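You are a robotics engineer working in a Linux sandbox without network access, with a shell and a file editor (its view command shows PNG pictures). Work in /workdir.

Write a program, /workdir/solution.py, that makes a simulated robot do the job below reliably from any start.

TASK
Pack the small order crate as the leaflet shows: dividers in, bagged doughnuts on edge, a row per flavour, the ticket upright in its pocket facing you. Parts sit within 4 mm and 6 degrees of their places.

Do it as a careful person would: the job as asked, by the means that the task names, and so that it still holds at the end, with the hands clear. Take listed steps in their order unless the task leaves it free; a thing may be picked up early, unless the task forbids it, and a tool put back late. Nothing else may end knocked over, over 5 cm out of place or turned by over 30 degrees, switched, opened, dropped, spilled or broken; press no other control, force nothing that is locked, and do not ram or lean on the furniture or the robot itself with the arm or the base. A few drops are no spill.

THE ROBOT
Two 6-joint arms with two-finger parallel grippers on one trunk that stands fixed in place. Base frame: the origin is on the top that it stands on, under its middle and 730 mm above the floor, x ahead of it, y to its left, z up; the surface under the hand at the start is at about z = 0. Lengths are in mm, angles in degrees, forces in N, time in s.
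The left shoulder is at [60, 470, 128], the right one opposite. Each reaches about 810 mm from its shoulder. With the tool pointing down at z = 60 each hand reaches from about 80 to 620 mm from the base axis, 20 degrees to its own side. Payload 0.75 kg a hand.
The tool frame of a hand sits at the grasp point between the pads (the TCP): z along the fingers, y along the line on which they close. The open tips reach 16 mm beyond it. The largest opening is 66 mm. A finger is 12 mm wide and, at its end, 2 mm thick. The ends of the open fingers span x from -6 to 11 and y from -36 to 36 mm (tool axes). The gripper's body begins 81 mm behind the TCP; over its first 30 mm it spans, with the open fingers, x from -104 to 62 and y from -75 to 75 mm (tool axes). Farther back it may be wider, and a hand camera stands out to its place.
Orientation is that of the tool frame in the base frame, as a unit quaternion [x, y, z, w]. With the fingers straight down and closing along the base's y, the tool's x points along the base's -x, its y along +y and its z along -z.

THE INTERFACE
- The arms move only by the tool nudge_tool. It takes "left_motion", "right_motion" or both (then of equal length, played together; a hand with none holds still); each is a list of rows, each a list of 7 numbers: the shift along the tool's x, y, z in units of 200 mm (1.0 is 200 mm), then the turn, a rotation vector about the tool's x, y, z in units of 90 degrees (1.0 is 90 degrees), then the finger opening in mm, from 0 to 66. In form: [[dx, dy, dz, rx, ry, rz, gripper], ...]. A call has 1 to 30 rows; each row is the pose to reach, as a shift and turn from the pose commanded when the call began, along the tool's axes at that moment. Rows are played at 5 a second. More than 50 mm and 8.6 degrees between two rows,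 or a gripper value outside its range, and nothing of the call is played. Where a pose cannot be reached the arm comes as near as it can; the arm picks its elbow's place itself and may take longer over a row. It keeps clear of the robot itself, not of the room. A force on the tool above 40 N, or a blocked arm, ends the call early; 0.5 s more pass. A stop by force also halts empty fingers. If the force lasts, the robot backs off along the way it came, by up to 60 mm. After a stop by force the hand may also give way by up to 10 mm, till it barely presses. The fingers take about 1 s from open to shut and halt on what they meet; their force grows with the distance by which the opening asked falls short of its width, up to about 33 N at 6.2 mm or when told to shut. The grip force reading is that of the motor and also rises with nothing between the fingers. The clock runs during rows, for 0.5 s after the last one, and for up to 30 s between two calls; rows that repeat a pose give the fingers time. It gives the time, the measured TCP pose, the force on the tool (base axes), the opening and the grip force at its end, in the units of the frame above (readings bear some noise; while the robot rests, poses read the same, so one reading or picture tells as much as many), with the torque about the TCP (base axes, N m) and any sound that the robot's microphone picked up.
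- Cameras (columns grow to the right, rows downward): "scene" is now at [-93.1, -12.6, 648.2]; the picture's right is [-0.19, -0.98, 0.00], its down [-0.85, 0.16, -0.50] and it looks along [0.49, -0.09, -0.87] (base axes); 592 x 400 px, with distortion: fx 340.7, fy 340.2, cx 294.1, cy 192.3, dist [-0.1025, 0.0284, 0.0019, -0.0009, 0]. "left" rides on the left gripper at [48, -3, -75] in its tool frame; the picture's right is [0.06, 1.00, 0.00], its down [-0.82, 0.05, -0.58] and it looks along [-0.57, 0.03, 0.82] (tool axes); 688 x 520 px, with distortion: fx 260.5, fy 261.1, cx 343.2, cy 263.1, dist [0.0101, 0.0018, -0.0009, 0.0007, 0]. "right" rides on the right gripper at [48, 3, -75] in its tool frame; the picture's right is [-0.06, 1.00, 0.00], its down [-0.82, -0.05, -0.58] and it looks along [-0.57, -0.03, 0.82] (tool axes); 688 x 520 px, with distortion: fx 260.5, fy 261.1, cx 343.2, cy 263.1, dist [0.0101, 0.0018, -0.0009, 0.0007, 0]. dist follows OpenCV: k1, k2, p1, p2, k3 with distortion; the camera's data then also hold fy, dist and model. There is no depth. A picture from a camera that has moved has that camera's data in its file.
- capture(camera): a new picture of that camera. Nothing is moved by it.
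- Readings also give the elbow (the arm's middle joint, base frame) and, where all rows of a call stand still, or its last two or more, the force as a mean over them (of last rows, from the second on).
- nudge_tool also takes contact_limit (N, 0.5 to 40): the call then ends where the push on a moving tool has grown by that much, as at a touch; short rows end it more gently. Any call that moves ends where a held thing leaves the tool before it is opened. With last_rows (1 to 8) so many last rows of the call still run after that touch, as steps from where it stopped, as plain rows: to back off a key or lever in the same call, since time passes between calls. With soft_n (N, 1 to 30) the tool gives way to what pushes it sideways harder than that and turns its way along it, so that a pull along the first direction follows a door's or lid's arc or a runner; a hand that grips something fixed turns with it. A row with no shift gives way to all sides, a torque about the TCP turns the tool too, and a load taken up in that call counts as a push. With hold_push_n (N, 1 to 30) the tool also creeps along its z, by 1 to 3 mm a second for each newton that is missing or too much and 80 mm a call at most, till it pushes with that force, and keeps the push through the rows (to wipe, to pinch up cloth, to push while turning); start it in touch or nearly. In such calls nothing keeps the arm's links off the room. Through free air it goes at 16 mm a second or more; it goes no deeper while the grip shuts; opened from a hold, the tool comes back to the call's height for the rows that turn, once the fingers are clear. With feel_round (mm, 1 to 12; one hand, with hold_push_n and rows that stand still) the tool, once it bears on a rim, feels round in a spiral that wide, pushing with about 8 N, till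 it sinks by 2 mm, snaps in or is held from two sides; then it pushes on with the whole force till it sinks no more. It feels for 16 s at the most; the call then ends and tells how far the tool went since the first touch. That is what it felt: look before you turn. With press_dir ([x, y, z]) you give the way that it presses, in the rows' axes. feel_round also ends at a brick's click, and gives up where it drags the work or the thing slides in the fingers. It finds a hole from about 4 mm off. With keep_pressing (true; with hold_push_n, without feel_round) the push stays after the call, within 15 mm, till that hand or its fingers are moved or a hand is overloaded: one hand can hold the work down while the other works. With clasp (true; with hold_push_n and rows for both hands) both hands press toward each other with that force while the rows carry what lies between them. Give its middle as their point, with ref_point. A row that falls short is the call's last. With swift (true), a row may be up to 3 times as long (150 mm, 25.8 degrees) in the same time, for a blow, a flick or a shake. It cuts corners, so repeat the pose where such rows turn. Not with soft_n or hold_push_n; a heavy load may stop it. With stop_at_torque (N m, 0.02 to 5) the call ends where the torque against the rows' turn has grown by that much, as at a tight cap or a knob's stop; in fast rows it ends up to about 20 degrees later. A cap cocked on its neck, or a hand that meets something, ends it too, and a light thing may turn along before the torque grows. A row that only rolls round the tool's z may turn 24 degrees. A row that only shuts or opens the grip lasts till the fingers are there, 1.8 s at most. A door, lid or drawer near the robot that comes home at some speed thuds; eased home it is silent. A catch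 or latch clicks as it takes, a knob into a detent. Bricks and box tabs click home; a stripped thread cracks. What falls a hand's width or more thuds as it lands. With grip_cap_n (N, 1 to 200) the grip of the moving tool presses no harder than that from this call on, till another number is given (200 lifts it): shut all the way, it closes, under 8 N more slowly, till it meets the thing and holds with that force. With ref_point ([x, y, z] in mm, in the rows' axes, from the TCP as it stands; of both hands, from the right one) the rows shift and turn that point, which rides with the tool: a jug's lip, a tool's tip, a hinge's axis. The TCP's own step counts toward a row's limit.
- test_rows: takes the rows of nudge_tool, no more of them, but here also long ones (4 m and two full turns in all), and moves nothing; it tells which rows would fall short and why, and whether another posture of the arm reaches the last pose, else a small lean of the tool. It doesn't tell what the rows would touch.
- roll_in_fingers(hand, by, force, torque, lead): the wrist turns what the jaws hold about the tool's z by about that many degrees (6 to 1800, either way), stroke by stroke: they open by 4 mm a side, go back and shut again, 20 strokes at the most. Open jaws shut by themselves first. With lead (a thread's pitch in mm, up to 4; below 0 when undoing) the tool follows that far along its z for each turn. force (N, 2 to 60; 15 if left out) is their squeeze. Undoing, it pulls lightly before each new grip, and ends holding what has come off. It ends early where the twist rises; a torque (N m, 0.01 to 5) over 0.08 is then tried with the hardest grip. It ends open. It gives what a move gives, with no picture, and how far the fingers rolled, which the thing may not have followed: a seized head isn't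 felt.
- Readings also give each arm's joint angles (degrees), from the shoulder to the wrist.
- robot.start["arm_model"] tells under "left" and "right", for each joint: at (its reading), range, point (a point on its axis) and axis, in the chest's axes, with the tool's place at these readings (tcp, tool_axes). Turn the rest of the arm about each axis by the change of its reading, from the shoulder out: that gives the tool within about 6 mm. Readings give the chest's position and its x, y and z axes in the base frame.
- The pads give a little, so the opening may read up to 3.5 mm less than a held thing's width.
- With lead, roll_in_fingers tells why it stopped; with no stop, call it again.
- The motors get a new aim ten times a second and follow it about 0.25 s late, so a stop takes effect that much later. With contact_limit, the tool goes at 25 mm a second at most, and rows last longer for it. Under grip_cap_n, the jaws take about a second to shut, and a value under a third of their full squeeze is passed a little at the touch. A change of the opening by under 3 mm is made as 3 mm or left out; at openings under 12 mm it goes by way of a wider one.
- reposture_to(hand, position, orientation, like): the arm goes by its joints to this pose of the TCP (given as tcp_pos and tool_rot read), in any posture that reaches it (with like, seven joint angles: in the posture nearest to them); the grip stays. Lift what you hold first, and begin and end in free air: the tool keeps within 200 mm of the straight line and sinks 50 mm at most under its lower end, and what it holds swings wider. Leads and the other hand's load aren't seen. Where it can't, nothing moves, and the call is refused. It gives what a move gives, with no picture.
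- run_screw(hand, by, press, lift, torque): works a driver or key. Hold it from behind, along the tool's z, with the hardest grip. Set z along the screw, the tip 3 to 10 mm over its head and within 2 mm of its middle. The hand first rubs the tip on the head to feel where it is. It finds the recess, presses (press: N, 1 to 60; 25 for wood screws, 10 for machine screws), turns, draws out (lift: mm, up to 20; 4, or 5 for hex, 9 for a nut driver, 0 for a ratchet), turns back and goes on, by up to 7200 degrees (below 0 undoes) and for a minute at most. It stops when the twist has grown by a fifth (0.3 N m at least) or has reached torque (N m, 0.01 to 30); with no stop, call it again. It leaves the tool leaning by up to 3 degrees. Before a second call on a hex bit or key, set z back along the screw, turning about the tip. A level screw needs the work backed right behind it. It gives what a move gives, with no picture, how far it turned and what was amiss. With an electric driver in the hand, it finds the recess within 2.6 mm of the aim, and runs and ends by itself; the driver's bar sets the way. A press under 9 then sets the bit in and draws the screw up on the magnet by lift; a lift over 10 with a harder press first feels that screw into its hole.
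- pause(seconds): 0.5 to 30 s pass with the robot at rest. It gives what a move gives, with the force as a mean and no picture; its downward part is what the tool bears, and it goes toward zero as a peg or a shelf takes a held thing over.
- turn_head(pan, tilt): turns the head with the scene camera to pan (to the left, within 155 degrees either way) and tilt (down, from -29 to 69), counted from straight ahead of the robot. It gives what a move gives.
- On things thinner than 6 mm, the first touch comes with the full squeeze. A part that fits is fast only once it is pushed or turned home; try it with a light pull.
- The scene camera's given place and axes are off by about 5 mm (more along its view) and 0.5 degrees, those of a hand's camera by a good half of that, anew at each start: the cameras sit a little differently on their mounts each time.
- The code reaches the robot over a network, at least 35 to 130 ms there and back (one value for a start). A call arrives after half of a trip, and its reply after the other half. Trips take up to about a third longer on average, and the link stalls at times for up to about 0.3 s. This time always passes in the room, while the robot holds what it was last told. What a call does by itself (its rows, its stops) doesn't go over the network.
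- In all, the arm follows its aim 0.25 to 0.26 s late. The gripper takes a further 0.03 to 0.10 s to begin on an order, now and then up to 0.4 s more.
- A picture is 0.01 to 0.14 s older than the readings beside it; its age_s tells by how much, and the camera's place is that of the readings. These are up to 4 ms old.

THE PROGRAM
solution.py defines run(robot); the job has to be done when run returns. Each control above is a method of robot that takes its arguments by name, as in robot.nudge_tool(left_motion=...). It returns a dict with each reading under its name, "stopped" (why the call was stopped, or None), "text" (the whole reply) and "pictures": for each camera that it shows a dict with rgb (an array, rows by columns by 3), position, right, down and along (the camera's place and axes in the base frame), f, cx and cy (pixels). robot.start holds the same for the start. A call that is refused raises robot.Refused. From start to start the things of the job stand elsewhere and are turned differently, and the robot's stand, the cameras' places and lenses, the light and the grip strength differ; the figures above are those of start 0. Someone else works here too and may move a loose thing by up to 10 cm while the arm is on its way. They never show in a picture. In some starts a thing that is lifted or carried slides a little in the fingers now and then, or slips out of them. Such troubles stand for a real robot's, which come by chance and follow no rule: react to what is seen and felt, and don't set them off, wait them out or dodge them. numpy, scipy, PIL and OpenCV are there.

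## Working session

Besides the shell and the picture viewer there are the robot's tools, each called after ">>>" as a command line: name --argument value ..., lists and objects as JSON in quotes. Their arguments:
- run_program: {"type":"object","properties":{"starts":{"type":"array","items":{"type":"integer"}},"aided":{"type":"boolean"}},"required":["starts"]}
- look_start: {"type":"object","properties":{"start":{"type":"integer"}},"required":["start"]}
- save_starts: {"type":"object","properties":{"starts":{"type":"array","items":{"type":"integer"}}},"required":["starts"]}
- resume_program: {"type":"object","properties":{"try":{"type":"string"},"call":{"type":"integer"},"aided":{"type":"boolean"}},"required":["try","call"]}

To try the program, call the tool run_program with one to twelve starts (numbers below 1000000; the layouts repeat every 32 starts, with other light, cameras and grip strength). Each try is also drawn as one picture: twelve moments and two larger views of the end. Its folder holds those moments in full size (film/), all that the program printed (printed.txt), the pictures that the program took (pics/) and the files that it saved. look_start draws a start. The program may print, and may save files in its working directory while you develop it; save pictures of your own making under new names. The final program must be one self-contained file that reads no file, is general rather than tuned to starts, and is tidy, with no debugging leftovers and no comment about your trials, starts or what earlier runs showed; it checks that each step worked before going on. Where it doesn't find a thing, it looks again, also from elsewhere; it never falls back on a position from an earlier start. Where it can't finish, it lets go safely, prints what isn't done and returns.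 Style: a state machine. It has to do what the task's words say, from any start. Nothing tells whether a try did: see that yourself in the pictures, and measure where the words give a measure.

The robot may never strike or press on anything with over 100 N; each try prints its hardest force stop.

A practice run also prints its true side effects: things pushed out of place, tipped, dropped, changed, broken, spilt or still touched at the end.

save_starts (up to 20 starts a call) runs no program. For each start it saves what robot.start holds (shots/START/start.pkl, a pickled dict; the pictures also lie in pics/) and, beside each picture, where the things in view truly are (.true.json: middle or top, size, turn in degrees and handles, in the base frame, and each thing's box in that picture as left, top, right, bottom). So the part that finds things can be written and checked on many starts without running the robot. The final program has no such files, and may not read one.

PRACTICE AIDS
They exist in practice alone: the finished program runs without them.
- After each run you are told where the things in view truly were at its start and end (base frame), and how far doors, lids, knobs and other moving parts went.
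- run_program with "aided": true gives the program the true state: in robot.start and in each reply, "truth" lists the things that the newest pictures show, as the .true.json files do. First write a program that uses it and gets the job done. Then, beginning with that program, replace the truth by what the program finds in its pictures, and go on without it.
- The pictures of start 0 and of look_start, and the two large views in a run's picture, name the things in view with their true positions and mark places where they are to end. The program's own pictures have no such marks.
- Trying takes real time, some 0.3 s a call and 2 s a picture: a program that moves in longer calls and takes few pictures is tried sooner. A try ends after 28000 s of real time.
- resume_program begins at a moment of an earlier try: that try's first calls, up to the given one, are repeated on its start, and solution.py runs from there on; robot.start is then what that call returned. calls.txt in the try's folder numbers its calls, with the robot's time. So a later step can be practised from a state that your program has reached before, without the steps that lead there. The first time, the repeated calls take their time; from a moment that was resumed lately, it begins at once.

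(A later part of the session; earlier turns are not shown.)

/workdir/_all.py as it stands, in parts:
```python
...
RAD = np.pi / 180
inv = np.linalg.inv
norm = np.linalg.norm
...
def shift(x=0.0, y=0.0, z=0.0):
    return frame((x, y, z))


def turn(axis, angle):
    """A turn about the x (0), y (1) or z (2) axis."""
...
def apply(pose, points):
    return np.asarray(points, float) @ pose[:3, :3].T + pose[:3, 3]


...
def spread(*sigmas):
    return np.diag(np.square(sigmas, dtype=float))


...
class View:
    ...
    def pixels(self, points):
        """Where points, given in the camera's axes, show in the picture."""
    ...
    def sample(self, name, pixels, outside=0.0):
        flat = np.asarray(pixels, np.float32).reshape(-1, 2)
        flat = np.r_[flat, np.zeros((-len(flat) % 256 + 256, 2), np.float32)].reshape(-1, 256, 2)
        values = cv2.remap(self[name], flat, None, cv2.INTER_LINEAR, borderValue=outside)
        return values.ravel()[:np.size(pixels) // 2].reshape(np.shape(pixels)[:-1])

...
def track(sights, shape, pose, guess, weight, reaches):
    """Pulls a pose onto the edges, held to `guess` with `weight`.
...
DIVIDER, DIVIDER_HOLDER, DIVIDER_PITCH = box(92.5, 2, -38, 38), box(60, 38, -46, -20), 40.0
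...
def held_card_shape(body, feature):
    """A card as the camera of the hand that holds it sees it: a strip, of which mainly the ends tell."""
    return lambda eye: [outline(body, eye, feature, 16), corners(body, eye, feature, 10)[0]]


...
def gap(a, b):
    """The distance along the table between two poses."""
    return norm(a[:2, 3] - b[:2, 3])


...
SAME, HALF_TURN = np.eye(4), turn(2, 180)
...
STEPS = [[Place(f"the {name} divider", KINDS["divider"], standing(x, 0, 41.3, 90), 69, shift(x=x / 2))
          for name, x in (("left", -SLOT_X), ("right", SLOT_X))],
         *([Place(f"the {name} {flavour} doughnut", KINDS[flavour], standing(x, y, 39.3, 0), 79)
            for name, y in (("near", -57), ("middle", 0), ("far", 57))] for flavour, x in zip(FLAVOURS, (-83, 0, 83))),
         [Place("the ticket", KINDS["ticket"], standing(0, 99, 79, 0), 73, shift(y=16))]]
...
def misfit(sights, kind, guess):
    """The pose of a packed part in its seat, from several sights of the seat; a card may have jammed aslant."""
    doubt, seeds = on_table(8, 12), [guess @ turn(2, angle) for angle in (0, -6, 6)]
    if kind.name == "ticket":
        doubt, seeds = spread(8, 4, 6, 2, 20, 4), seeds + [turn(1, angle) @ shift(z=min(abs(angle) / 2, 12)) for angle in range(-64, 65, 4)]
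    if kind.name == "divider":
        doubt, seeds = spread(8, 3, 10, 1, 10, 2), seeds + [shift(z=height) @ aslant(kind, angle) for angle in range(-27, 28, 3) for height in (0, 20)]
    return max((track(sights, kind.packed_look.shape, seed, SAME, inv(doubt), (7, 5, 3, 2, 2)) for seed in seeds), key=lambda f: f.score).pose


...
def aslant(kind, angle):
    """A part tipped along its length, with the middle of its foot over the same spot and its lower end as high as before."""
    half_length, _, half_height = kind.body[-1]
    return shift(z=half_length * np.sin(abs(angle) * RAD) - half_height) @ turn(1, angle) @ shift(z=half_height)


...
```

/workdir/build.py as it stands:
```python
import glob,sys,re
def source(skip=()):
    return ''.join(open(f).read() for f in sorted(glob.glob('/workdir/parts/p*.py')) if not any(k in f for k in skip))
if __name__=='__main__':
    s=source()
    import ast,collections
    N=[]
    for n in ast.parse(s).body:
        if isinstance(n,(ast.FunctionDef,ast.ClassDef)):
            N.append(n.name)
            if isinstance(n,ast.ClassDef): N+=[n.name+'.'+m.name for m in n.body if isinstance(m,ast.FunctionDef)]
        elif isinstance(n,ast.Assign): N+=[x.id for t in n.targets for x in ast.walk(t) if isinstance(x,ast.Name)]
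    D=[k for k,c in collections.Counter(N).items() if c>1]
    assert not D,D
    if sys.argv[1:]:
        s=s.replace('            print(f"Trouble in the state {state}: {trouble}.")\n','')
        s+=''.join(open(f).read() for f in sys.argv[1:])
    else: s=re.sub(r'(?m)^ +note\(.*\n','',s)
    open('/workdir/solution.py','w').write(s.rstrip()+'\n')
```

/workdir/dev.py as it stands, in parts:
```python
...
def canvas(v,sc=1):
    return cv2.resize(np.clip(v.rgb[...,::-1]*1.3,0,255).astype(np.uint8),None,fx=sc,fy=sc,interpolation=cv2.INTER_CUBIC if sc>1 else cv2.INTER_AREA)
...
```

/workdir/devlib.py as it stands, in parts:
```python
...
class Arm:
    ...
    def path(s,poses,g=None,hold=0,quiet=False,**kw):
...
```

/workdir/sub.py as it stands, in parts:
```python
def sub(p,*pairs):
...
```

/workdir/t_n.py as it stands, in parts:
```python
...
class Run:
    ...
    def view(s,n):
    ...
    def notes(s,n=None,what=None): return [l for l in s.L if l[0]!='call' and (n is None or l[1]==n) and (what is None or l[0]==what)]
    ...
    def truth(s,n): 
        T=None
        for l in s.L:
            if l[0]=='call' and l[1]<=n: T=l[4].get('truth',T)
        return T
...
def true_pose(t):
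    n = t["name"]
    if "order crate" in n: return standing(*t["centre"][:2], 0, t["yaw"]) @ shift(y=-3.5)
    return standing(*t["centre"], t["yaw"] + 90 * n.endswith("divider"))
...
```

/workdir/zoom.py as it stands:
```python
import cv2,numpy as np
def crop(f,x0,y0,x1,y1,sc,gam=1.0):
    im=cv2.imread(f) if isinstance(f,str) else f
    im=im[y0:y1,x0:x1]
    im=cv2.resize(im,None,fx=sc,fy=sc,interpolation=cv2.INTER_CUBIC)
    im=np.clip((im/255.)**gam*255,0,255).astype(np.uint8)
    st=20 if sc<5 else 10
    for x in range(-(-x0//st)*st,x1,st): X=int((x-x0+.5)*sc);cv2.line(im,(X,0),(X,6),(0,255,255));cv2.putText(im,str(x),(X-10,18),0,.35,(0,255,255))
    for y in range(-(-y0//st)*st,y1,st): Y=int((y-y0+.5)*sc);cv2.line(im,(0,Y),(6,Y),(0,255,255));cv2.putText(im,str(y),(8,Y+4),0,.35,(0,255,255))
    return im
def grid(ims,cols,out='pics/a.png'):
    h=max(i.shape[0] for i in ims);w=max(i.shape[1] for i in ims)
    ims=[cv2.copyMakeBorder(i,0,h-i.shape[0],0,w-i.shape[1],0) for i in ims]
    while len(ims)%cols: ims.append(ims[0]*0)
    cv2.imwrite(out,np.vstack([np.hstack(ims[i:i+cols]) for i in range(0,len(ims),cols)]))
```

```bash
cd /workdir && export OMP_NUM_THREADS=1 OPENBLAS_NUM_THREADS=1 && cat dev.py | head -20; sed -n 57,80p runs/056_start260/notes.txt; python - <<'E'
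import os,sys
sys.argv=['x']
from t_n import *
R=Run('056_start260')
print([ (n,c) for n,(c,f) in R.files.items() if 115<=n<=122 or 258<=n<=266 or 625<=n<=634])
E
```

```text
import build,json,glob,pickle,time,os
open('/workdir/_all.py','w').write(build.source())
from _all import *
from zoom import crop,grid
np.set_printoptions(precision=2,suppress=True,linewidth=200)
def pic(f):
    d=json.load(open(f.replace('.png','.json')));d['rgb']=cv2.imread(f)[...,::-1].copy();return d
def canvas(v,sc=1):
    return cv2.resize(np.clip(v.rgb[...,::-1]*1.3,0,255).astype(np.uint8),None,fx=sc,fy=sc,interpolation=cv2.INTER_CUBIC if sc>1 else cv2.INTER_AREA)
def dots(im,v,shape,M,sc=1,col=(0,0,255),r=1):
    for e in shape(inv(M)[:3,3]):
        P=apply(M,e.points);uv=v.pixels(P);ok=(P[:,2]>15)&(v.sample(e.cover,uv,1)<.5)
        for u in (uv[ok]+.5)*sc-.5: cv2.circle(im,tuple(np.round(u*16).astype(int)),int(r*12),col,-1,cv2.LINE_AA,4)
    return im
[85] plan divider [ 246.  -541.9] right lean 0 True grasp rest 1 cost 0.0 the right divider true-err [ 4.1  1.5  0.  -0.2] tilt 0
[88] part 0.68 score 0.68 [ 3.9 -4.   0.   0.   0.   0.4] true-err [ 8.  -2.6  0.   0.2] tilt 0
[91] part 0.75 score 0.75 [ 0.3 -0.5  0.   0.   0.  -0.1] true-err [ 8.2 -3.1  0.   0.1] tilt 0
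[96] grasp 2.9
[97] held 0.49 [-0.1 -0.1  0.1] slid +11.5 [ 1.4 -0.4  0.3] true-err [ 4.3 -2.4 -0.   0.6] tilt 0
[102] crate right 0.80 [-0.5 -1.2 -0.3 -0.  -0.   0.3]
[102] held 0.64 [ 1.3 -1.7 -0.4] slid +12.7 [ 1.3 -1.7 -0.4] true-err [-0.3  0.2 -0.6 -0.2] tilt 1
[103] slant 0
[105] hover [-0.3  0.6  0.  -0.2  0.2 -0.1]
[108] held 0.70 [ -6.2 -11.8  11. ] slid +23.9 [ -6.2 -11.8  11. ] true-err [ 5.   0.2  7.5 -0.2] tilt 11
[108] feet [ -4.5 -36.7]
[108] entered True [-1.1  0.8 44.5  0.9 10.  -0.1] w 2.9
  reply nudge_tool {'stopped in row 6 (right hand)': "the force on the tool changed by as much as was asked; the commanded pose now lies on the row's line, as far along as the tool got"}
  reply nudge_tool {'stopped in row 3 (right hand)': "the force on the tool changed by as much as was asked; the commanded pose now lies on the row's line, as far along as the tool got"}
  reply nudge_tool {'stopped in row 2 (right hand)': "the force on the tool changed by as much as was asked; the commanded pose now lies on the row's line, as far along as the tool got"}
[113] seated False [ 0.5 -1.  43.1  1.7  4.9 -0.1] w 2.9
[116] held 0.66 [ -4.9 -10.    9.1] slid +20.5 [ -4.9 -10.    9.1] true-err [ 1.3 -1.2  2.4 -0.1] tilt 17
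[116] feet [ -8.6 -53.2]
[120] crate right 0.51 [ 0.7 -0.6  0.3  0.  -0.   0. ]
[120] crate right 0.81 [ 0.7 -6.9  0.3 -0.  -0.   0.1]
[120] check the right divider 0.68 score 0.68 [ 0.1 -0.3 -0.2] true-err [  7.1  -0.7 -32.5   0. ] tilt 23
[120] plan strawberry [111.3 -64. ] right lean 0 True grasp rest 1 cost 0.0 the middle strawberry doughnut true-err [ 3.5 -0.3  0.   1.1] tilt 0
[122] part 0.53 score 0.50 [ 0.1 -0.7  0.   0.   0.  -1.1] true-err [ 3.6 -1.   0.  -0.1] tilt 0
[125] part 0.49 score 0.45 [ 0.4  0.1  0.   0.   0.  -0.3] true-err [ 4.  -0.9  0.  -0.4] tilt 0
[(116, 'right'), (120, 'right'), (122, 'right'), (259, 'right'), (261, 'right'), (263, 'right'), (265, 'right'), (628, 'left'), (631, 'right'), (633, 'right')]
```

```bash
cd /workdir && export OMP_NUM_THREADS=1 OPENBLAS_NUM_THREADS=1 && cat > t_dv2.py <<'E'
import os,sys
from t_n import *
R=Run('056_start260')
ims=[]
for n in (120,263,265,633):
    v=R.view(n);im=canvas(v,1)
    cv2.putText(im,str(n),(5,20),0,.7,(0,255,255),2);ims.append(im)
grid(ims,2)
E
python t_dv2.py
```

```text
(no output)
```

View /workdir/pics/a.png

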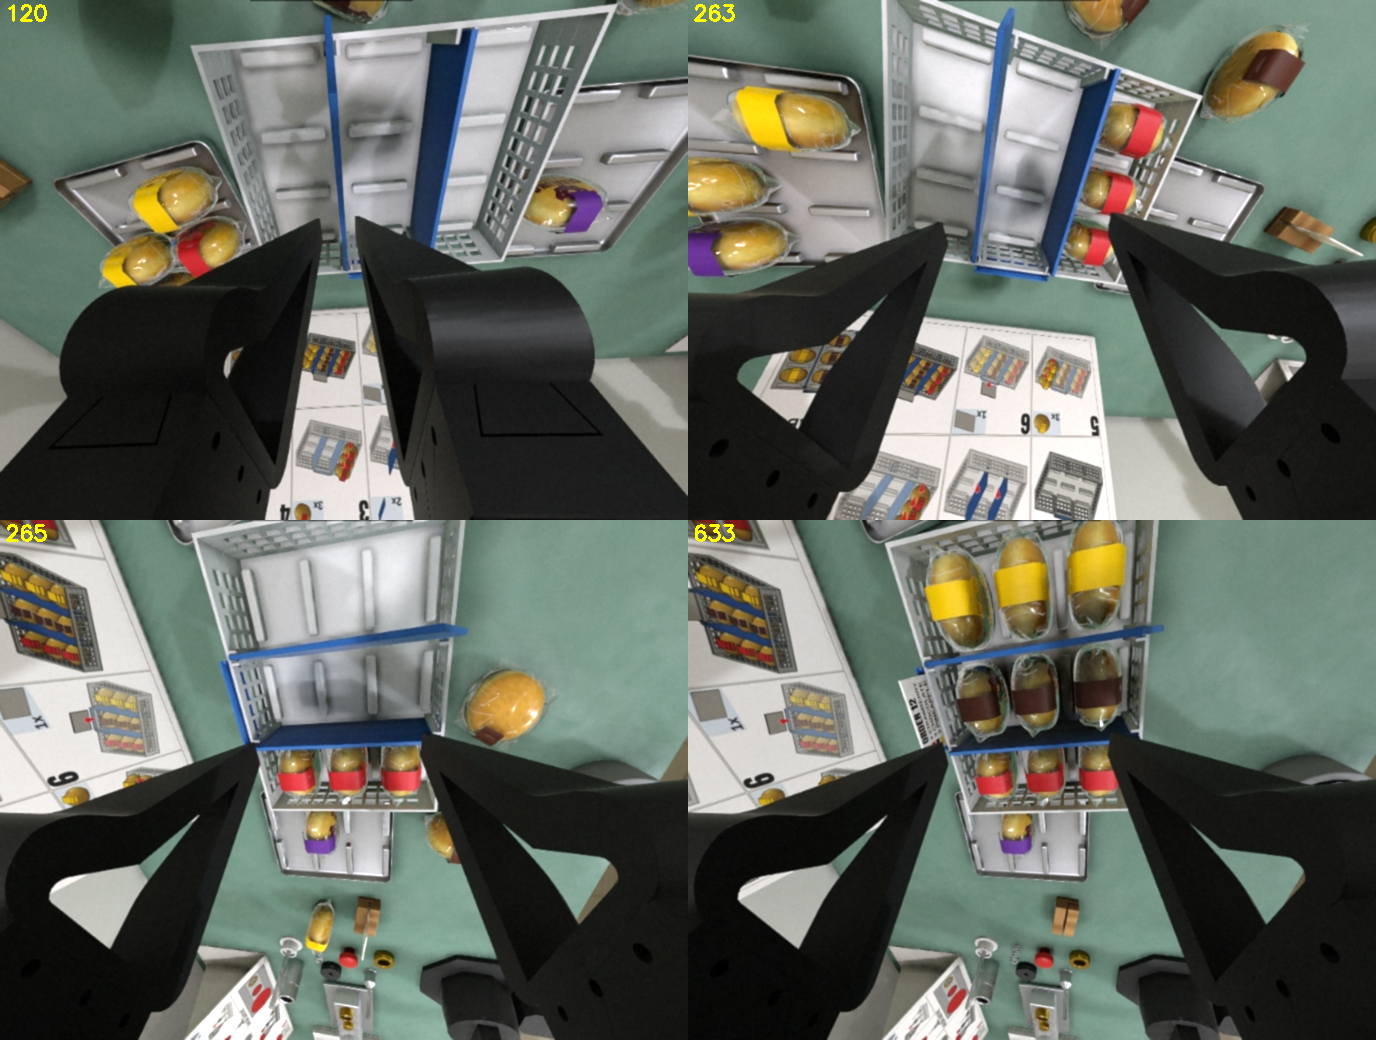

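```bash
cd /workdir && export OMP_NUM_THREADS=1 OPENBLAS_NUM_THREADS=1 && cat > t_dv3.py <<'E'
from t_n import *
import re,time
def sights_of(d):
    R=Run(d[5:]);txt=open(d+'/notes.txt').read()
    for n in sorted(set(int(x) for x in re.findall(r'\[(\d+)\] misfit',txt))):
        caps=[c for c in R.files if c<=n][-2:]
        cr=[l for l in R.notes(n,'crate')]
        groups=[]
        for l in cr:
            if groups and norm(groups[-1][-1][3][:3,3]-l[3][:3,3])<8: groups[-1].append(l)
            else: groups.append([l])
        if len(groups)!=2: continue
        views=[R.view(c) for c in caps];T=R.truth(n);C=[true_pose(t) for t in T if 'order crate' in t['name']]
        for place in STEPS[0]:
            if f'[{n}] check {place.name}' not in txt: continue
            D=[t for t in T if t['name']=='crate divider'];t=min(D,key=lambda t:gap(true_pose(t),C[0]@place.pose)) if D and C else dict(centre=[0,0,0],tilt=-1)
            yield n,place,[(v,g[-1][5][0]@place.pose) for v,g in zip(views,groups)],t
if __name__=='__main__':
  for d in sorted(sum((glob.glob(f'runs/{a}*') for a in sys.argv[1:]),[])):
    if not os.path.exists(d+'/log.pkl'): continue
    for n,place,sights,t in sights_of(d):
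        out=[]
        for a in range(-30,31,6):
            seed=shift(-a/4.5,0,92.5*np.sin(abs(a)*RAD)+38*np.cos(a*RAD)-38)@turn(1,a)
            f=track(sights,divider_shape,seed,seed,inv(spread(4,2,3,1,2,2)),(7,5,3,2,2))
            out.append(f'{f.score:.0f}/{f.share:.2f}')
        print(d[5:],n,place.name[4:9],t['tilt'],' '.join(out))
E
python t_dv3.py 056_start260
```

```text
056_start260 265 left  0 -41/0.12 -40/0.12 -37/0.15 54/0.41 158/0.69 191/0.77 163/0.71 1/0.25 -18/0.20 -26/0.17 -37/0.13
056_start260 265 right 24 -0/0.25 4/0.27 9/0.28 15/0.30 125/0.65 152/0.75 137/0.70 134/0.72 149/0.77 142/0.78 118/0.71
056_start260 298 left  0 -46/0.10 -45/0.11 -46/0.11 3/0.26 163/0.70 205/0.81 172/0.72 17/0.30 -25/0.17 -28/0.16 -36/0.14
056_start260 298 right 24 72/0.51 82/0.53 95/0.57 105/0.60 115/0.64 134/0.71 124/0.69 134/0.72 151/0.78 141/0.77 117/0.70
056_start260 360 left  0 -51/0.08 -51/0.08 -49/0.10 -22/0.19 109/0.56 137/0.64 121/0.59 -13/0.22 -13/0.21 -21/0.18 -29/0.16
056_start260 360 right 24 82/0.55 92/0.57 102/0.60 110/0.63 123/0.65 148/0.74 132/0.69 133/0.72 150/0.78 149/0.81 124/0.73
056_start260 633 left  0 -38/0.10 -30/0.13 -40/0.10 -36/0.13 72/0.47 96/0.55 80/0.51 -26/0.17 -31/0.13 -25/0.15 -31/0.12
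056_start260 633 right 23 92/0.59 102/0.62 112/0.65 118/0.67 133/0.70 160/0.80 136/0.73 126/0.73 128/0.72 136/0.78 106/0.69
```

```bash
cd /workdir && export OMP_NUM_THREADS=1 OPENBLAS_NUM_THREADS=1 && cat parts/p5_search.py | sed -n 1,110p; cat > t_dv4.py <<'E'
from t_dv3 import *
rows=[]
for d in sorted(sum((glob.glob(f'runs/{a}*') for a in sys.argv[1:]),[])):
    if not os.path.exists(d+'/log.pkl'): continue
    for n,place,sights,t in sights_of(d):
        out=[]
        for end in (-1,1):
            raised=shift(5*end,0,33)@turn(1,-23*end)
            P=np.array([[(end*x,y,z) for y in np.linspace(-9,9,13)] for x in (76,82,88) for z in (22,28,34)])
            for v,seen in sights:
                px=v.pixels(apply(seen@raised,P))
                out.append(v.sample('blue',px).max(1).mean())
        rows.append(max(out))
        if max(out)>0.1 or t['tilt']>2: print(d[5:],n,place.name[4:9],t['tilt'],np.round(out,2))
print(len(rows))
E
python t_dv4.py 053 054 055 056
```

```text
# ---------------------------------------------------------------------------- finding things on the table

CELL = 5.0
GRID = np.stack(np.meshgrid(np.arange(-200, 850, CELL), np.arange(-1000, 800, CELL), [0.0], indexing="ij"), -1)[:, :, 0]


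def upright(pose, height):
    return levelled(pose, shift(z=height))


def filled(size, corners):
    return cv2.fillConvexPoly(np.zeros(size, np.uint8), cv2.convexHull(np.round(corners).astype(np.int32)), 1) > 0


def gap(a, b):
    """The distance along the table between two poses."""
    return norm(a[:2, 3] - b[:2, 3])


def covers(body, pose, other):
    """Whether the middle of `other` lies over a box-shaped body."""
    return bool((abs(apply(inv(pose), other[:3, 3])) < body.max(0))[:2].all())


def distinct(fits, apart):
    """The fits from the best down, without those that lie near a better one."""
    kept = []
    for found in sorted(fits, key=lambda f: -f.score):
        if all(gap(found.pose, other.pose) > apart for other in kept):
            kept.append(found)
    return kept


def blobs(view, name, height, least, most=np.inf):
    """The middles of the patches of a material whose areas (mm², at that height) lie in a range."""
    _, _, stats, centres = cv2.connectedComponentsWithStats((view[name] > 0.5).astype(np.uint8))
    if len(centres) < 2:
        return []
    middles = view.ground(centres[1:], height)
    areas = stats[1:, cv2.CC_STAT_AREA] * (apply(inv(view.pose), middles)[:, 2] / view.focal[0]) ** 2
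    keep = (areas > least) & (areas < most) & (middles > GRID[0, 0] - Z).all(1) & (middles[:, :2] < GRID[-1, -1, :2]).all(1)
    return list(middles[keep][np.argsort(-areas[keep])])


def rectangles(view, half_x, half_y, height, count):
    """Poses at which a rectangle of this size best covers something that lies clear on the table."""
    taken = view.sample("not table", view.project(GRID[::2, ::2] + Z * height), 0.5)
    cells = np.stack(np.meshgrid(*[np.arange(-20, 21) * 2 * CELL] * 2, [0.0], indexing="ij"), -1)[:, :, 0]
    yaws, scores = np.arange(0, 180, 10), []
    for yaw in yaws:
        beyond = (abs(apply(turn(2, -yaw), cells)[..., :2]) - (half_x, half_y)).max(-1)
        inside, around = beyond < 0, (beyond > 8) & (beyond < 35)
        scores.append(cv2.filter2D(taken, -1, 2 * inside / inside.sum() - around / around.sum()))
    scores, poses = np.array(scores), []
    for _ in range(count):
        k, i, j = np.unravel_index(scores.argmax(), scores.shape)
        poses.append(standing(*GRID[2 * i, 2 * j], yaws[k]))
        scores[abs(wrap(yaws - yaws[k], 180)) < 35, max(i - 5, 0):i + 6, max(j - 5, 0):j + 6] = 0
    return poses


def find_crate(view):
    fits = [locate(view, crate_outline, seed, on_table(12, 5)) for seed in rectangles(view, 130, 102, 45, 8)]
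    best = max(fits, key=lambda f: f.score)
    return upright(best.pose, 0) if best.score > 25 else None


def shown(view, name, pose, centre, half):
    """How much of a box-shaped spot of a thing shows as that material."""
    spots = np.array(list(product(np.linspace(-1, 1, 4), repeat=3))) * half + centre
    return view.sample(name, view.project(apply(pose, spots))).mean()


def recognise(view, look, guess, doubt, rounds):
    """A fit of a thing of known height and tilt, scored from 0 to 1 by its edges and its colours together."""
    level = carry(turn(2, -yaw_of(guess)) @ frame(axes=guess[:3, :3]))
    found = locate(view, look.shape, guess, level.T @ doubt @ level, rounds=rounds)
    return found._replace(pose=levelled(found.pose, guess), score=found.share * look.likeness(view, found.pose))


def search(view, look, seeds, doubt, least, apart):
    """The fits, best first, that score over `least`."""
    fits = [found for found in distinct([recognise(view, look, seed, doubt, 0) for seed in seeds], apart) if found.score > least / 3]
    fits += [recognise(view, look, found.pose, doubt, 2) for found in fits[:5]]
    return [found for found in distinct(fits, apart) if found.score > least]


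def seeds_at(middles, height, step):
    return [standing(x, y, height, yaw) for x, y, _ in middles for yaw in range(0, 180, step)]


def tray_likeness(view, pose):
    around = sorted(shown(view, "table", pose, 115 * way, 70 * abs(way[[1, 0, 2]]) + 5 * abs(way)) for way in (X, -X, Y, -Y))
    return (1 - shown(view, "table", pose, 10 * Z, (75, 85, 0))) * ramp(around[1], 0.05, 0.3)


def resemblance(views, flavour, poses):
    """How well doughnuts at these poses, however they lie, would explain the colours in the views."""
    shares = []
    for name, skin in (("dough", BUN_SKIN), (flavour, BAND_SKIN)):
        matches, weights = 0.4, 1.0
        for view in views:
            seen = (inv(view.pose) @ poses).swapaxes(-1, -2)
            points = skin[:, 0] @ seen[..., :3, :3] + seen[..., 3:, :3]
            pixels = view.pixels(points)
            facing = ramp((unit(points) * (skin[:, 1] @ seen[..., :3, :3])).sum(-1), -0.2, -0.6) * (1 - view.sample("robot", pixels, 1))
            matches, weights = matches + (facing * view.sample(name, pixels)).sum(-1), weights + facing.sum(-1)
        shares.append(matches / weights)
    return np.sqrt(np.prod(shares, 0))

053_start205 432 right 0 [0.75 0.98 0.42 0.33]
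053_start216 404 right 0 [0.64 0.74 0.12 0.61]
053_start228 482 right 0 [0.67 1.   0.37 0.33]
053_start240 166 right 0 [0.66 1.   0.43 0.33]
053_start240 492 right 0 [0.64 1.   0.37 0.33]
053_start241 843 right 0 [0.54 1.   0.67 0.53]
053_start243 653 right 0 [0.59 1.   0.41 0.33]
053_start255 420 right 0 [0.92 0.99 0.63 0.37]
054_start122 156 right 0 [0.55 1.   0.35 0.33]
054_start143 129 right 0 [0.69 1.   0.56 0.33]
054_start185 128 right 0 [0.8  1.   0.57 0.33]
054_start220 147 right 0 [0.78 1.   0.32 0.13]
054_start233 162 right 0 [0.59 0.99 0.67 0.43]
054_start233 197 right 0 [0.6  0.96 0.67 0.41]
055_start122 275 right 0 [0.58 1.   0.34 0.33]
055_start185 205 right 0 [0.97 1.   0.45 0.33]
055_start196 399 right 0 [0.81 1.   0.51 0.33]
055_start220 255 right 0 [0.75 1.   0.   0.  ]
055_start220 289 right 0 [0.75 1.   0.27 0.12]
056_start260 265 right 24 [1.   1.   0.3  0.33]
056_start260 298 right 24 [1.   1.   0.32 0.33]
056_start260 360 right 24 [1.   1.   0.35 0.33]
056_start260 633 right 23 [1.   1.   0.24 0.33]
056_start282 417 right 0 [0.68 1.   0.42 0.32]
056_start285 441 right 0 [0.61 1.   0.33 0.31]
056_start285 474 right 0 [0.63 1.   0.63 0.36]
056_start291 492 right 0 [0.77 1.   0.33 0.31]
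056_start297 645 right 0 [0.56 0.98 0.67 0.56]
056_start300 394 right 0 [0.8  1.   0.55 0.34]
58
```

```bash
cd /workdir && export OMP_NUM_THREADS=1 OPENBLAS_NUM_THREADS=1 && cat > t_dv5.py <<'E'
from t_dv3 import *
rows=[]
sh=held_card_shape(DIVIDER,'blue')
for d in sorted(sum((glob.glob(f'runs/{a}*') for a in sys.argv[1:]),[])):
    if not os.path.exists(d+'/log.pkl'): continue
    for n,place,sights,t in sights_of(d):
        out=[]
        for seed in (SAME,*(shift(5*end,0,33)@turn(1,-23*end) for end in (-1,1))):
            f=track(sights,divider_shape,seed,seed,inv(spread(2,3,2,1,1,3)),(7,5,3,2,2))
            g=track(sights,sh,f.pose,seed,inv(spread(2,3,2,1,1,3)),(5,3,2,2))
            out.append((f.score,g.score,g.share))
        out=np.array(out);rows.append((out[0,1]-out[1:,1].max(),out[0,0]-out[1:,0].max()))
        if rows[-1][0]<12 or t['tilt']>2: print(d[5:],n,place.name[4:9],t['tilt'],out.T.round(2).tolist())
print(len(rows),np.percentile(rows,[10,50,90],0))
E
python t_dv5.py 053 054 055 056
```

```text
056_start260 265 right 24 [[137.63, 123.69, 6.69], [9.83, 33.92, -9.14], [0.36, 0.71, 0.15]]
056_start260 298 right 24 [[118.21, 127.2, 85.83], [11.66, 28.94, 3.67], [0.38, 0.6, 0.3]]
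056_start260 360 right 24 [[132.61, 128.44, 94.01], [14.18, 33.74, 6.81], [0.41, 0.74, 0.33]]
056_start260 633 right 23 [[136.92, 125.01, 102.38], [16.29, 23.01, 9.23], [0.43, 0.57, 0.36]]
58 [[ 18.11  39.53]
 [ 24.95 109.28]
 [ 34.82 212.75]]
```

```bash
cd /workdir && export OMP_NUM_THREADS=1 OPENBLAS_NUM_THREADS=1 && cp -r parts parts_v9 && python - <<'E'
from sub import sub
sub('p6',('''    if kind.name == "divider":
        doubt, seeds = spread(8, 3, 10, 1, 10, 2), seeds + [shift(z=height) @ aslant(kind, angle) for angle in range(-27, 28, 3) for height in (0, 20)]
    return max((track(sights, kind.packed_look.shape, seed, SAME, inv(doubt), (7, 5, 3, 2, 2)) for seed in seeds), key=lambda f: f.score).pose
''','''    pose = max((track(sights, kind.packed_look.shape, seed, SAME, inv(doubt), (7, 5, 3, 2, 2)) for seed in seeds), key=lambda f: f.score).pose
    if kind.name == "divider":    # seen edge-on, only its ends tell whether one of them rests on the rim
        seeds = [pose, *(shift(5 * end, 0, 33) @ turn(1, -23 * end) for end in (-1, 1))]
        level, *raised = (track(sights, kind.held_shape, seed, seed, inv(spread(2, 3, 2, 1, 1, 3)), (7, 5, 3, 2, 2)) for seed in seeds)
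        pose = max([level._replace(pose=pose), *raised], key=lambda f: f.score).pose
    return pose
'''))
E
python t_dvm.py 053 054 055 056; cat x_dev.py x_cards.py x_ticket.py; cat parts/p7_arm.py
```

```text
056_start260 265 the right divider [-4.3 -3.1  0.  -0.1 -0.   1.2] False 74.0 24
056_start260 298 the right divider [-4.3 -2.9  0.  -0.  -0.   1.2] False 74.0 24
056_start260 360 the right divider [-4.1 -3.   0.  -0.1  0.   1.3] False 74.0 24
056_start260 633 the right divider [-4.  -0.3 -0.   0.1  0.   0.2] False 74.0 23
58 [ 0.7  -0.07 -0.03  0.01  0.   -0.01] [4.21 0.92 0.12 0.31 0.02 0.32] 0.08432674407958984
# ---- development harness: logs against the truth when it is there
import pickle, time, traceback
np.set_printoptions(precision=1, suppress=True, linewidth=200)
LOG = []
class Spy:
    def __init__(s, robot): s._r, s.start, s.Refused, s.n, s.pics, s.truth, s.t = robot, robot.start, robot.Refused, 0, 0, robot.start.get("truth"), 0
    def __getattr__(s, name):
        def call(**kw):
            r = getattr(s._r, name)(**kw); s.n += 1
            s.truth = r.get("truth", s.truth); s.t = r.get("time_s", s.t)
            odd = {k: v for k, v in r.items() if v and k not in s.start and k not in ("truth", "pictures", "text") and "allow a turn" not in k and "mean force" not in k and "so far" not in k}
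            if odd: say("  reply", name, odd)
            LOG.append(("call", s.n, name, {k: v for k, v in kw.items() if "motion" not in k}, {k: v for k, v in r.items() if k not in ("pictures", "text")}))
            return r
        return call
LINES = []
def say(*a): LINES.append(" ".join(str(x) for x in a))
def true_pose(t):
    n = t["name"]
    if "order crate" in n: return standing(*t["centre"][:2], 0, t["yaw"]) @ shift(y=-3.5)
    return standing(*t["centre"], t["yaw"] + 90 * n.endswith("divider"))
def versus(job, name, pose):
    T = [t for t in job.robot.truth or [] if name + " doughnut" in t["name"] or t["name"].endswith(name)]
    if not T: return ""
    t = min(T, key=lambda t: norm(true_pose(t)[:3, 3] - pose[:3, 3])); P = true_pose(t)
    if abs(wrap(yaw_of(P) - yaw_of(pose))) > 90: P = P @ HALF_TURN
    return "true-err %s tilt %s" % (between(P, pose)[[0, 1, 2, 5]], t["tilt"])
def rel(job, name, pose, crate):
    T = [t for t in job.robot.truth or [] if "order crate" in t["name"]]
    return versus(job, name, true_pose(T[0]) @ (HALF_TURN if abs(wrap(T[0]["yaw"] - yaw_of(crate))) > 90 else SAME) @ inv(crate) @ pose) if T else ""
def lying(job, name, pose):
    T = [t for t in job.robot.truth or [] if name + " doughnut" in t["name"]]
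    if not T: return ""
    t = min(T, key=lambda t: norm(t["centre"] - pose[:3, 3])); return "TRUE %s tilt %s yaw %s" % (np.array(t["centre"]), t["tilt"], t["yaw"])
def note(job, what, view, value, guess=None, *more):
    tag = "[%d] %s" % (job.robot.n, what)
    if view is not None: LOG.append((what, job.robot.n, view.camera, view.pose, view.doubt, value and tuple(value), guess, more[0].kind.name if what == "check" else job.plan.part and job.plan.part.kind.name))
    if what == "fingers": say(tag, "%.2f" % value.share)
    elif what == "crate": say(tag, view.camera, "%.2f" % value.share, between(guess, value.pose))
    elif what == "part": say(tag, "%.2f" % value.share, "score %.2f" % value.score, between(guess, value.pose), versus(job, job.plan.part.kind.name, value.pose))
    elif what == "held": say(tag, "%.2f" % value.share, between(guess, value.pose)[[0, 2, 4]], "slid %+.1f" % (more[1].score - more[0].score), between(guess, more[1].pose)[[0, 2, 4]], rel(job, job.plan.part.kind.name, job.arm.tool @ inv(job.grip), job.crate.pose))
    elif what == "check": say(tag, more[0].name, "%.2f score %.2f" % (value.share, value.score), between(guess, value.pose)[[0, 1, 5]], rel(job, more[0].kind.name, guess, job.crate.pose))
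    elif what == "plan":
        if value.side: T = value.hold.tool; say(tag, value.part.kind.name, value.part.pose[:2, 3], value.side, "lean %.0f" % np.degrees(np.arctan2(-T[2, 0], -T[2, 2])), value.hold.square, value.hold.state, "rest %d" % value.hold.rest[2, 2], "cost %.1f" % value.cost, value.place.name if value.place else value.goal[:2, 3], versus(job, value.part.kind.name, value.part.pose))
    elif what in ("entered", "seated"): say(tag, value, change_of(inv(job.seat) @ job.arm.tool @ inv(job.grip)), "w", job.arm.width)
    elif what == "reference": pass
    elif what == "shown": LOG.append(("shown2", job.robot.n, "scene", view.pose, view.doubt, None, more[0], job.grip)); say(tag, "%.2f" % value.share, between(guess, value.pose)[[0, 2, 4]], "was", rel(job, "ticket", guess, job.crate.pose), "now", rel(job, "ticket", value.pose, job.crate.pose))
    elif what == "examine":
        views, flavour, near, known, f = value
        LOG.append(("examine", job.robot.n, [(v.pose, v.doubt) for v in views], flavour, near, known, tuple(f)))
        say(tag, flavour, near[:2], "score %.2f share %.2f" % (f.score, f.share), f.pose is not None and (f.pose[:3, 3], f.pose[2, :3] * 100, lying(job, flavour, f.pose)))
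    elif what == "scoop": say(tag, value)
    elif what == "map": say(tag, "suspects", [s[:2] for s in job.suspects], "trays", [t[:2, 3] for t in job.trays], *("\n      %s %s %s" % (p.kind.name, p.pose[:2, 3], versus(job, p.kind.name, p.pose)) for p in job.parts))
    elif what == "carried": say(tag, versus(job, job.plan.part.kind.name, job.arm.tool @ inv(job.grip)))
    elif what == "TROUBLE":
        say(tag, value); print(tag, value[:100]); job.total = getattr(job, "total", 0) + 1
        if job.total > 24 or job.troubles > 5: raise SystemError("dev limit")
    else: say(tag, value)
def verdict(truth):
    C = [true_pose(t) for t in truth if "order crate" in t["name"]]
    if not C: return "no crate"
    out = []
    for place in PLACES:
        T = [t for t in truth if place.kind.name + " doughnut" in t["name"] or t["name"].endswith(place.kind.name)]
        if not T: out.append("-"); continue
        t = min(T, key=lambda t: gap(true_pose(t), C[0] @ place.pose)); d = inv(C[0] @ place.pose) @ true_pose(t)
        out.append("%.1f/%.0f" % (norm(d[:3, 3]), max(abs(wrap(yaw_of(d), 360 if place.kind.name == "ticket" else 180)), t["tilt"])))
    return " ".join(out)
_run = run
def run(robot):
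    t0 = time.process_time(); spy = Spy(robot)
    try: _run(spy)
    except Exception: say(traceback.format_exc()[-700:]); print(traceback.format_exc()[-(40 if "dev limit" in traceback.format_exc() else 400):])
    open("notes.txt", "w").write("\n".join(LINES) + "\n"); pickle.dump(LOG, open("log.pkl", "wb"))
    if spy.truth: print(verdict(spy.truth))
    print("cpu %.0f" % (time.process_time() - t0))
# ---- fault injection: cards only; each is taken askew while the job believes it sits square
STEPS[:] = [STEPS[0], STEPS[-1]]
PLACES[:] = [place for step in STEPS for place in step]
RND = np.random.default_rng(int(time.time()))
_grasp = Job.grasp
def grasp(job):
    plan, kind = job.plan, job.plan.part.kind
    if kind.name not in CARD_PLAY or job.seatings[plan.place] or job.over_crate(plan.part.pose): return _grasp(job)
    for _ in range(20):
        swing, down = (RND.uniform(-20, 20), RND.uniform(0, 8)) if kind.name == "ticket" else (RND.uniform(-6, 22), RND.uniform(0, 4))
        pinch = plan.hold.tool @ frame(PINCH)
        tool = shift(z=down) @ pinch @ turn(1, swing * (1 if kind.name == "ticket" else SIGN)) @ frame(-PINCH)
        if job.planner(plan.part).on_table(plan.side, kind, plan.part.pose, tool) < 6: break
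    else: return _grasp(job)
    job.plan = plan._replace(hold=plan.hold._replace(tool=tool))
    try: state = _grasp(job)
    finally: job.plan = plan
    job.grip = job.grip @ inv(tool) @ plan.hold.tool
    say("SWUNG", kind.name, "%.0f %.0f" % (swing, down))
    return state
SIGN = -1
Job.grasp = grasp
# ---- fault injection: cards only; each is taken askew while the job believes it sits square
RND = np.random.default_rng()
_grasp = Job.grasp
def grasp(job):
    plan, kind = job.plan, job.plan.part.kind
    if kind.name != "ticket" or job.seatings[plan.place] or job.over_crate(plan.part.pose): return _grasp(job)
    for _ in range(20):
        swing, down = (RND.uniform(-20, 20), RND.uniform(0, 8)) if kind.name == "ticket" else (RND.uniform(-6, 22), RND.uniform(0, 4))
        pinch = plan.hold.tool @ frame(PINCH)
        tool = shift(z=down) @ pinch @ turn(1, swing * (1 if kind.name == "ticket" else SIGN)) @ frame(-PINCH)
        if job.planner(plan.part).on_table(plan.side, kind, plan.part.pose, tool) < 6: break
    else: return _grasp(job)
    job.plan = plan._replace(hold=plan.hold._replace(tool=tool))
    try: state = _grasp(job)
    finally: job.plan = plan
    job.grip = job.grip @ inv(tool) @ plan.hold.tool
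    say("SWUNG", kind.name, "%.0f %.0f" % (swing, down))
    return state
SIGN = -1
Job.grasp = grasp
# ---------------------------------------------------------------------------- moving an arm

class Trouble(Exception):
    """A step did not go as it should."""


class Stopped(Trouble):
    """A move ended early."""


class Slipped(Stopped):
    """A move ended because the held thing left the fingers."""


class Arm:
    """Moves one arm through joint angles, with commands that lead by what the soft joints lag."""
    ROW = np.array([200.0, 200, 200, 90, 90, 90])

    def __init__(self, robot, side, calibration):
        self.robot, self.side, self.calibration = robot, side, calibration
        self.reply, self.command, self.guessing = robot.start, None, False
        self.opening = float(np.clip(self.width, 0, 66))
        self.goal = self.joints
        self.heading = np.zeros(6, int)
        self.farthest = self.goal
        self.trim = np.zeros((3, 6))

    @property
    def joints(self):
        return joints_at(self.side, reading_of(self.reply, self.side))

    @property
    def tool(self):
        return self.calibration.tool(self.side, self.joints)

    @property
    def width(self):
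        return self.reply[f"{self.side}_grip_width"]

    @property
    def posture(self):
        """The joint angles from which the next move starts."""
        return self.joints if self.command is None else self.goal

    def lag(self, joints, heading):
        """How far the joints come to rest from their command, by the way in which they last moved."""
        shoulder, *others = links(self.side, joints)
        radii = [(link[:2, 3] - shoulder[:2, 3]) @ (shoulder[1, 1], -shoulder[0, 1]) for link in others]
        lever = np.dot(radii, (0.5, 0.6, 0.4)) / 500
        up = np.array([-0.17, -0.8 + 0.95 * lever, -0.05, -0.22, -0.2, -0.27]) + self.trim[1]
        down = np.array([0.22, 0.65 + 1.6 * lever, 0.85, 0.22, 0.35, 0.27]) + self.trim[-1]
        return (up + down) / 2 + heading * (up - down) / 2

    def take_command(self):
        """Makes the commanded pose known, which it is not at first or after a stop; close to the robot it is guessed."""
        self.goal = self.farthest = self.joints
        self.heading[:] = 0
        self.command = tool_at(self.side, self.goal - self.lag(self.goal, 0))
        try:
            self.reply = self.robot.reposture_to(hand=self.side, position=self.command[:3, 3].tolist(),
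                                                 orientation=Rotation.from_matrix(self.command[:3, :3]).as_quat().tolist(),
                                                 like=list(self.reply[f"{self.side}_joint angles"]))
            self.guessing = False
        except self.robot.Refused:
            self.command, self.guessing = tool_at(self.side, self.goal), True

    def rows(self, poses):
        return [[*(between(self.command, pose) / self.ROW).tolist(), self.opening] for pose in poses]

    def send(self, poses, **options):
        """Plays commanded poses, in as many rows and calls as they need."""
        steps = []
        for start, end in zip([self.command] + poses, poses):
            change = between(start, end)
            count = int(max(norm(change[:3]) / 48, norm(change[3:]) / 8.3)) + 1
            steps += [start @ moved(change * (k + 1) / count) for k in range(count)]
        for first in range(0, len(steps), 30):
            batch = steps[first:first + 30]
            rows, self.command = self.rows(batch), None
            self.play(rows, **options)
            self.command = batch[-1]

    def play(self, rows, **options):
        self.reply = self.robot.nudge_tool(**{f"{self.side}_motion": rows}, **options)
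        reasons = [f"{key}: {value}" for key, value in self.reply.items() if value and (key == "stopped" or "reach" in key or "short" in key)]
        if reasons:
            text = f"the {self.side} arm was stopped ({'; '.join(reasons)})"
            raise Slipped(text) if "held thing" in text else Stopped(text)

    def lead(self, path):
        """The commanded poses for these joint angles, and how far each joint runs one way at their end."""
        if self.command is None:
            self.take_command()
        poses, runs = [], np.zeros(6)
        for joints in np.clip(path, JOINT_LOW, JOINT_HIGH):
            onward = (joints - self.farthest) * self.heading > 0
            turning = ~onward & (abs(joints - self.farthest) > 0.06)
            self.heading = np.where(turning, np.sign(joints - self.farthest), self.heading).astype(int)
            self.farthest = np.where(onward | turning, joints, self.farthest)
            runs = np.where(turning, 0, runs) + abs(joints - self.goal)
            self.goal = joints
            poses.append(tool_at(self.side, joints - self.lag(joints, self.heading * (runs > 0.06))))
        return poses, runs

    def follow(self, path, free=True, **options):
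        """Goes through these joint angles; in `free` air the miss at the end corrects the lag."""
        poses, runs = self.lead(path)
        self.send(poses, **options)
        if free:
            self.trim[self.heading, np.arange(6)] += 0.3 * np.clip(self.joints - self.goal, -0.5, 0.5) * (runs > 0.5)

    def travel(self, postures, pace=1.0):
        """Goes through postures with a soft start and end."""
        if self.command is None or self.guessing:
            self.take_command()
        postures = np.array([self.goal, *postures])
        lengths = np.r_[0, np.cumsum([np.linalg.norm((b - a) / [3.5, 4, 5, 8, 6, 7]) + 1e-6 for a, b in zip(postures, postures[1:])])]
        count = int(lengths[-1] / pace) + 5
        speeds = np.minimum(1, np.minimum(np.arange(1, count + 1) / 3, (np.arange(count, 0, -1) / 4) ** 2))
        marks = np.cumsum(speeds) / speeds.sum() * lengths[-1]
        self.follow(np.array([np.interp(marks, lengths, angles) for angles in postures.T]).T)

    def glide(self, tool, pace=6.0, **options):
        """Goes in a straight line, `pace` mm to the row."""
        if self.command is None:
            self.take_command()
        start = self.calibration.tool(self.side, self.goal)
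        change = between(start, tool)
        count = int(max(norm(change[:3]), 4 * norm(change[3:])) / pace) + 1
        shares = np.r_[np.arange(1, count), count - 0.35, count] / count
        self.follow([self.calibration.joints(self.side, start @ moved(change * share)) for share in shares], **options)

    def settle(self, tool, rise=14.0):
        """Comes down onto a pose with every joint moving as it will in going on down."""
        goal = self.calibration.joints(self.side, tool)
        down = goal - self.calibration.joints(self.side, shift(z=rise) @ tool)
        way = np.where(down < -0.05, -1, 1) * np.maximum(abs(down), 0.7)
        self.travel([goal - way], 0.5)
        self.follow([goal - way * share for share in (0.75, 0.5, 0.25, 0.08, 0)])

    def lower(self, tool, slack):
        """Goes down to a pose, pressing lightly if need be; tells whether it came within `slack` of it."""
        for press in (1, 5, 9):
            try:
                self.glide(shift(z=-press) @ tool, 4, free=False, contact_limit=12)
            except Stopped as stop:
                if isinstance(stop, Slipped):
                    return False
            if self.tool[2, 3] - tool[2, 3] < slack:
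                return True
        return False

    def stroke(self, way, push, narrowing=0):
        """Presses down on what is under the fingers and goes this way along the table; half way, the fingers narrow."""
        start, still = self.calibration.tool(self.side, self.goal), self.rows([self.command] * 8)
        shares = np.r_[np.zeros(6), np.linspace(0, 0.5, 9), np.linspace(0.5, 1, 9), np.ones(6)]
        poses = self.lead([self.calibration.joints(self.side, frame(way * share) @ start) for share in shares])[0]
        rows = self.rows(poses[:15])
        self.opening -= narrowing
        rows, down, self.command = rows + self.rows(poses[15:]), -self.command[2, :3], None
        with suppress(Stopped):
            for batch in (still, rows):
                self.play(batch, hold_push_n=push, press_dir=down.tolist(), grip_cap_n=6)

    def allows(self, tools):
        """Whether these poses are within the joints' ranges and the robot itself would go through them."""
        path = [self.calibration.joints(self.side, tool) for tool in tools]
        if not all(within_limits(joints) for joints in path):
            return False
        rows = self.rows([tool_at(self.side, joints - self.lag(joints, 0)) for joints in path])
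        return not any("short" in key for key in self.robot.test_rows(**{f"{self.side}_motion": rows}))

    def rest(self):
        """Stops pushing on whatever the hand touches."""
        if self.command is None:
            self.take_command()
        self.goal = self.farthest = self.joints
        self.heading[:] = 0
        self.follow([self.goal], free=False)

    def pause(self, seconds):
        self.reply = self.robot.pause(seconds=seconds)

    def grip(self, opening, force=200):
        if self.command is None:
            self.take_command()
        self.opening = float(opening)
        self.send([self.command] * 2, grip_cap_n=force)
        return self.width
```

```bash
cd /workdir && export OMP_NUM_THREADS=1 OPENBLAS_NUM_THREADS=1 && grep -n "def misfit" -A14 parts/p6_plan.py; cat > t_dv5.py <<'E'
from t_dv3 import *
rows=[]
sh=held_card_shape(DIVIDER,'blue')
for d in sorted(sum((glob.glob(f'runs/{a}*') for a in sys.argv[1:]),[])):
    if not os.path.exists(d+'/log.pkl'): continue
    for n,place,sights,t in sights_of(d):
        out=[]
        for seed in (SAME,*(shift(5*end,0,33)@turn(1,-23*end) for end in (-1,1))):
            g=track(sights,sh,seed,seed,inv(spread(2,3,2,1,1,3)),(7,5,3,2,2))
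            h=max((track(sights,sh,seed@turn(2,a),seed,inv(spread(2,3,2,1,1,3)),(7,5,3,2,2)) for a in (-2,0,2)),key=lambda f:f.score)
            out.append((g.score,h.score))
        out=np.array(out);rows.append(out[0]-out[1:].max(0))
        if rows[-1].min()<12 or t['tilt']>2: print(d[5:],n,place.name[4:9],t['tilt'],out.T.round(0).tolist())
print(len(rows),np.percentile(rows,[10,50,90],0))
E
python t_dv5.py 053 054 055 056
```

```text
244:def misfit(sights, kind, guess):
245-    """The pose of a packed part in its seat, from several sights of the seat; a card may have jammed aslant."""
246-    doubt, seeds = on_table(8, 12), [guess @ turn(2, angle) for angle in (0, -6, 6)]
247-    if kind.name == "ticket":
248-        doubt, seeds = spread(8, 4, 6, 2, 20, 4), seeds + [turn(1, angle) @ shift(z=min(abs(angle) / 2, 12)) for angle in range(-64, 65, 4)]
249-    pose = max((track(sights, kind.packed_look.shape, seed, SAME, inv(doubt), (7, 5, 3, 2, 2)) for seed in seeds), key=lambda f: f.score).pose
250-    if kind.name == "divider":    # seen edge-on, only its ends tell whether one of them rests on the rim
251-        seeds = [pose, *(shift(5 * end, 0, 33) @ turn(1, -23 * end) for end in (-1, 1))]
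252-        level, *raised = (track(sights, kind.held_shape, seed, seed, inv(spread(2, 3, 2, 1, 1, 3)), (7, 5, 3, 2, 2)) for seed in seeds)
253-        pose = max([level._replace(pose=pose), *raised], key=lambda f: f.score).pose
254-    return pose
255-
256-
257-def off_seat(kind, miss):
258-    """Whether a part that misses its place by so much must be seated anew; a card is in its slots or well beside them."""
056_start260 265 right 24 [[-3.0, 9.0, -10.0], [-3.0, 17.0, 5.0]]
056_start260 298 right 24 [[12.0, 8.0, 4.0], [12.0, 8.0, 4.0]]
056_start260 360 right 24 [[14.0, 6.0, 7.0], [14.0, 6.0, 7.0]]
056_start260 633 right 23 [[16.0, 23.0, 10.0], [16.0, 23.0, 10.0]]
58 [[18.5  17.53]
 [25.72 24.26]
 [35.13 34.69]]
```

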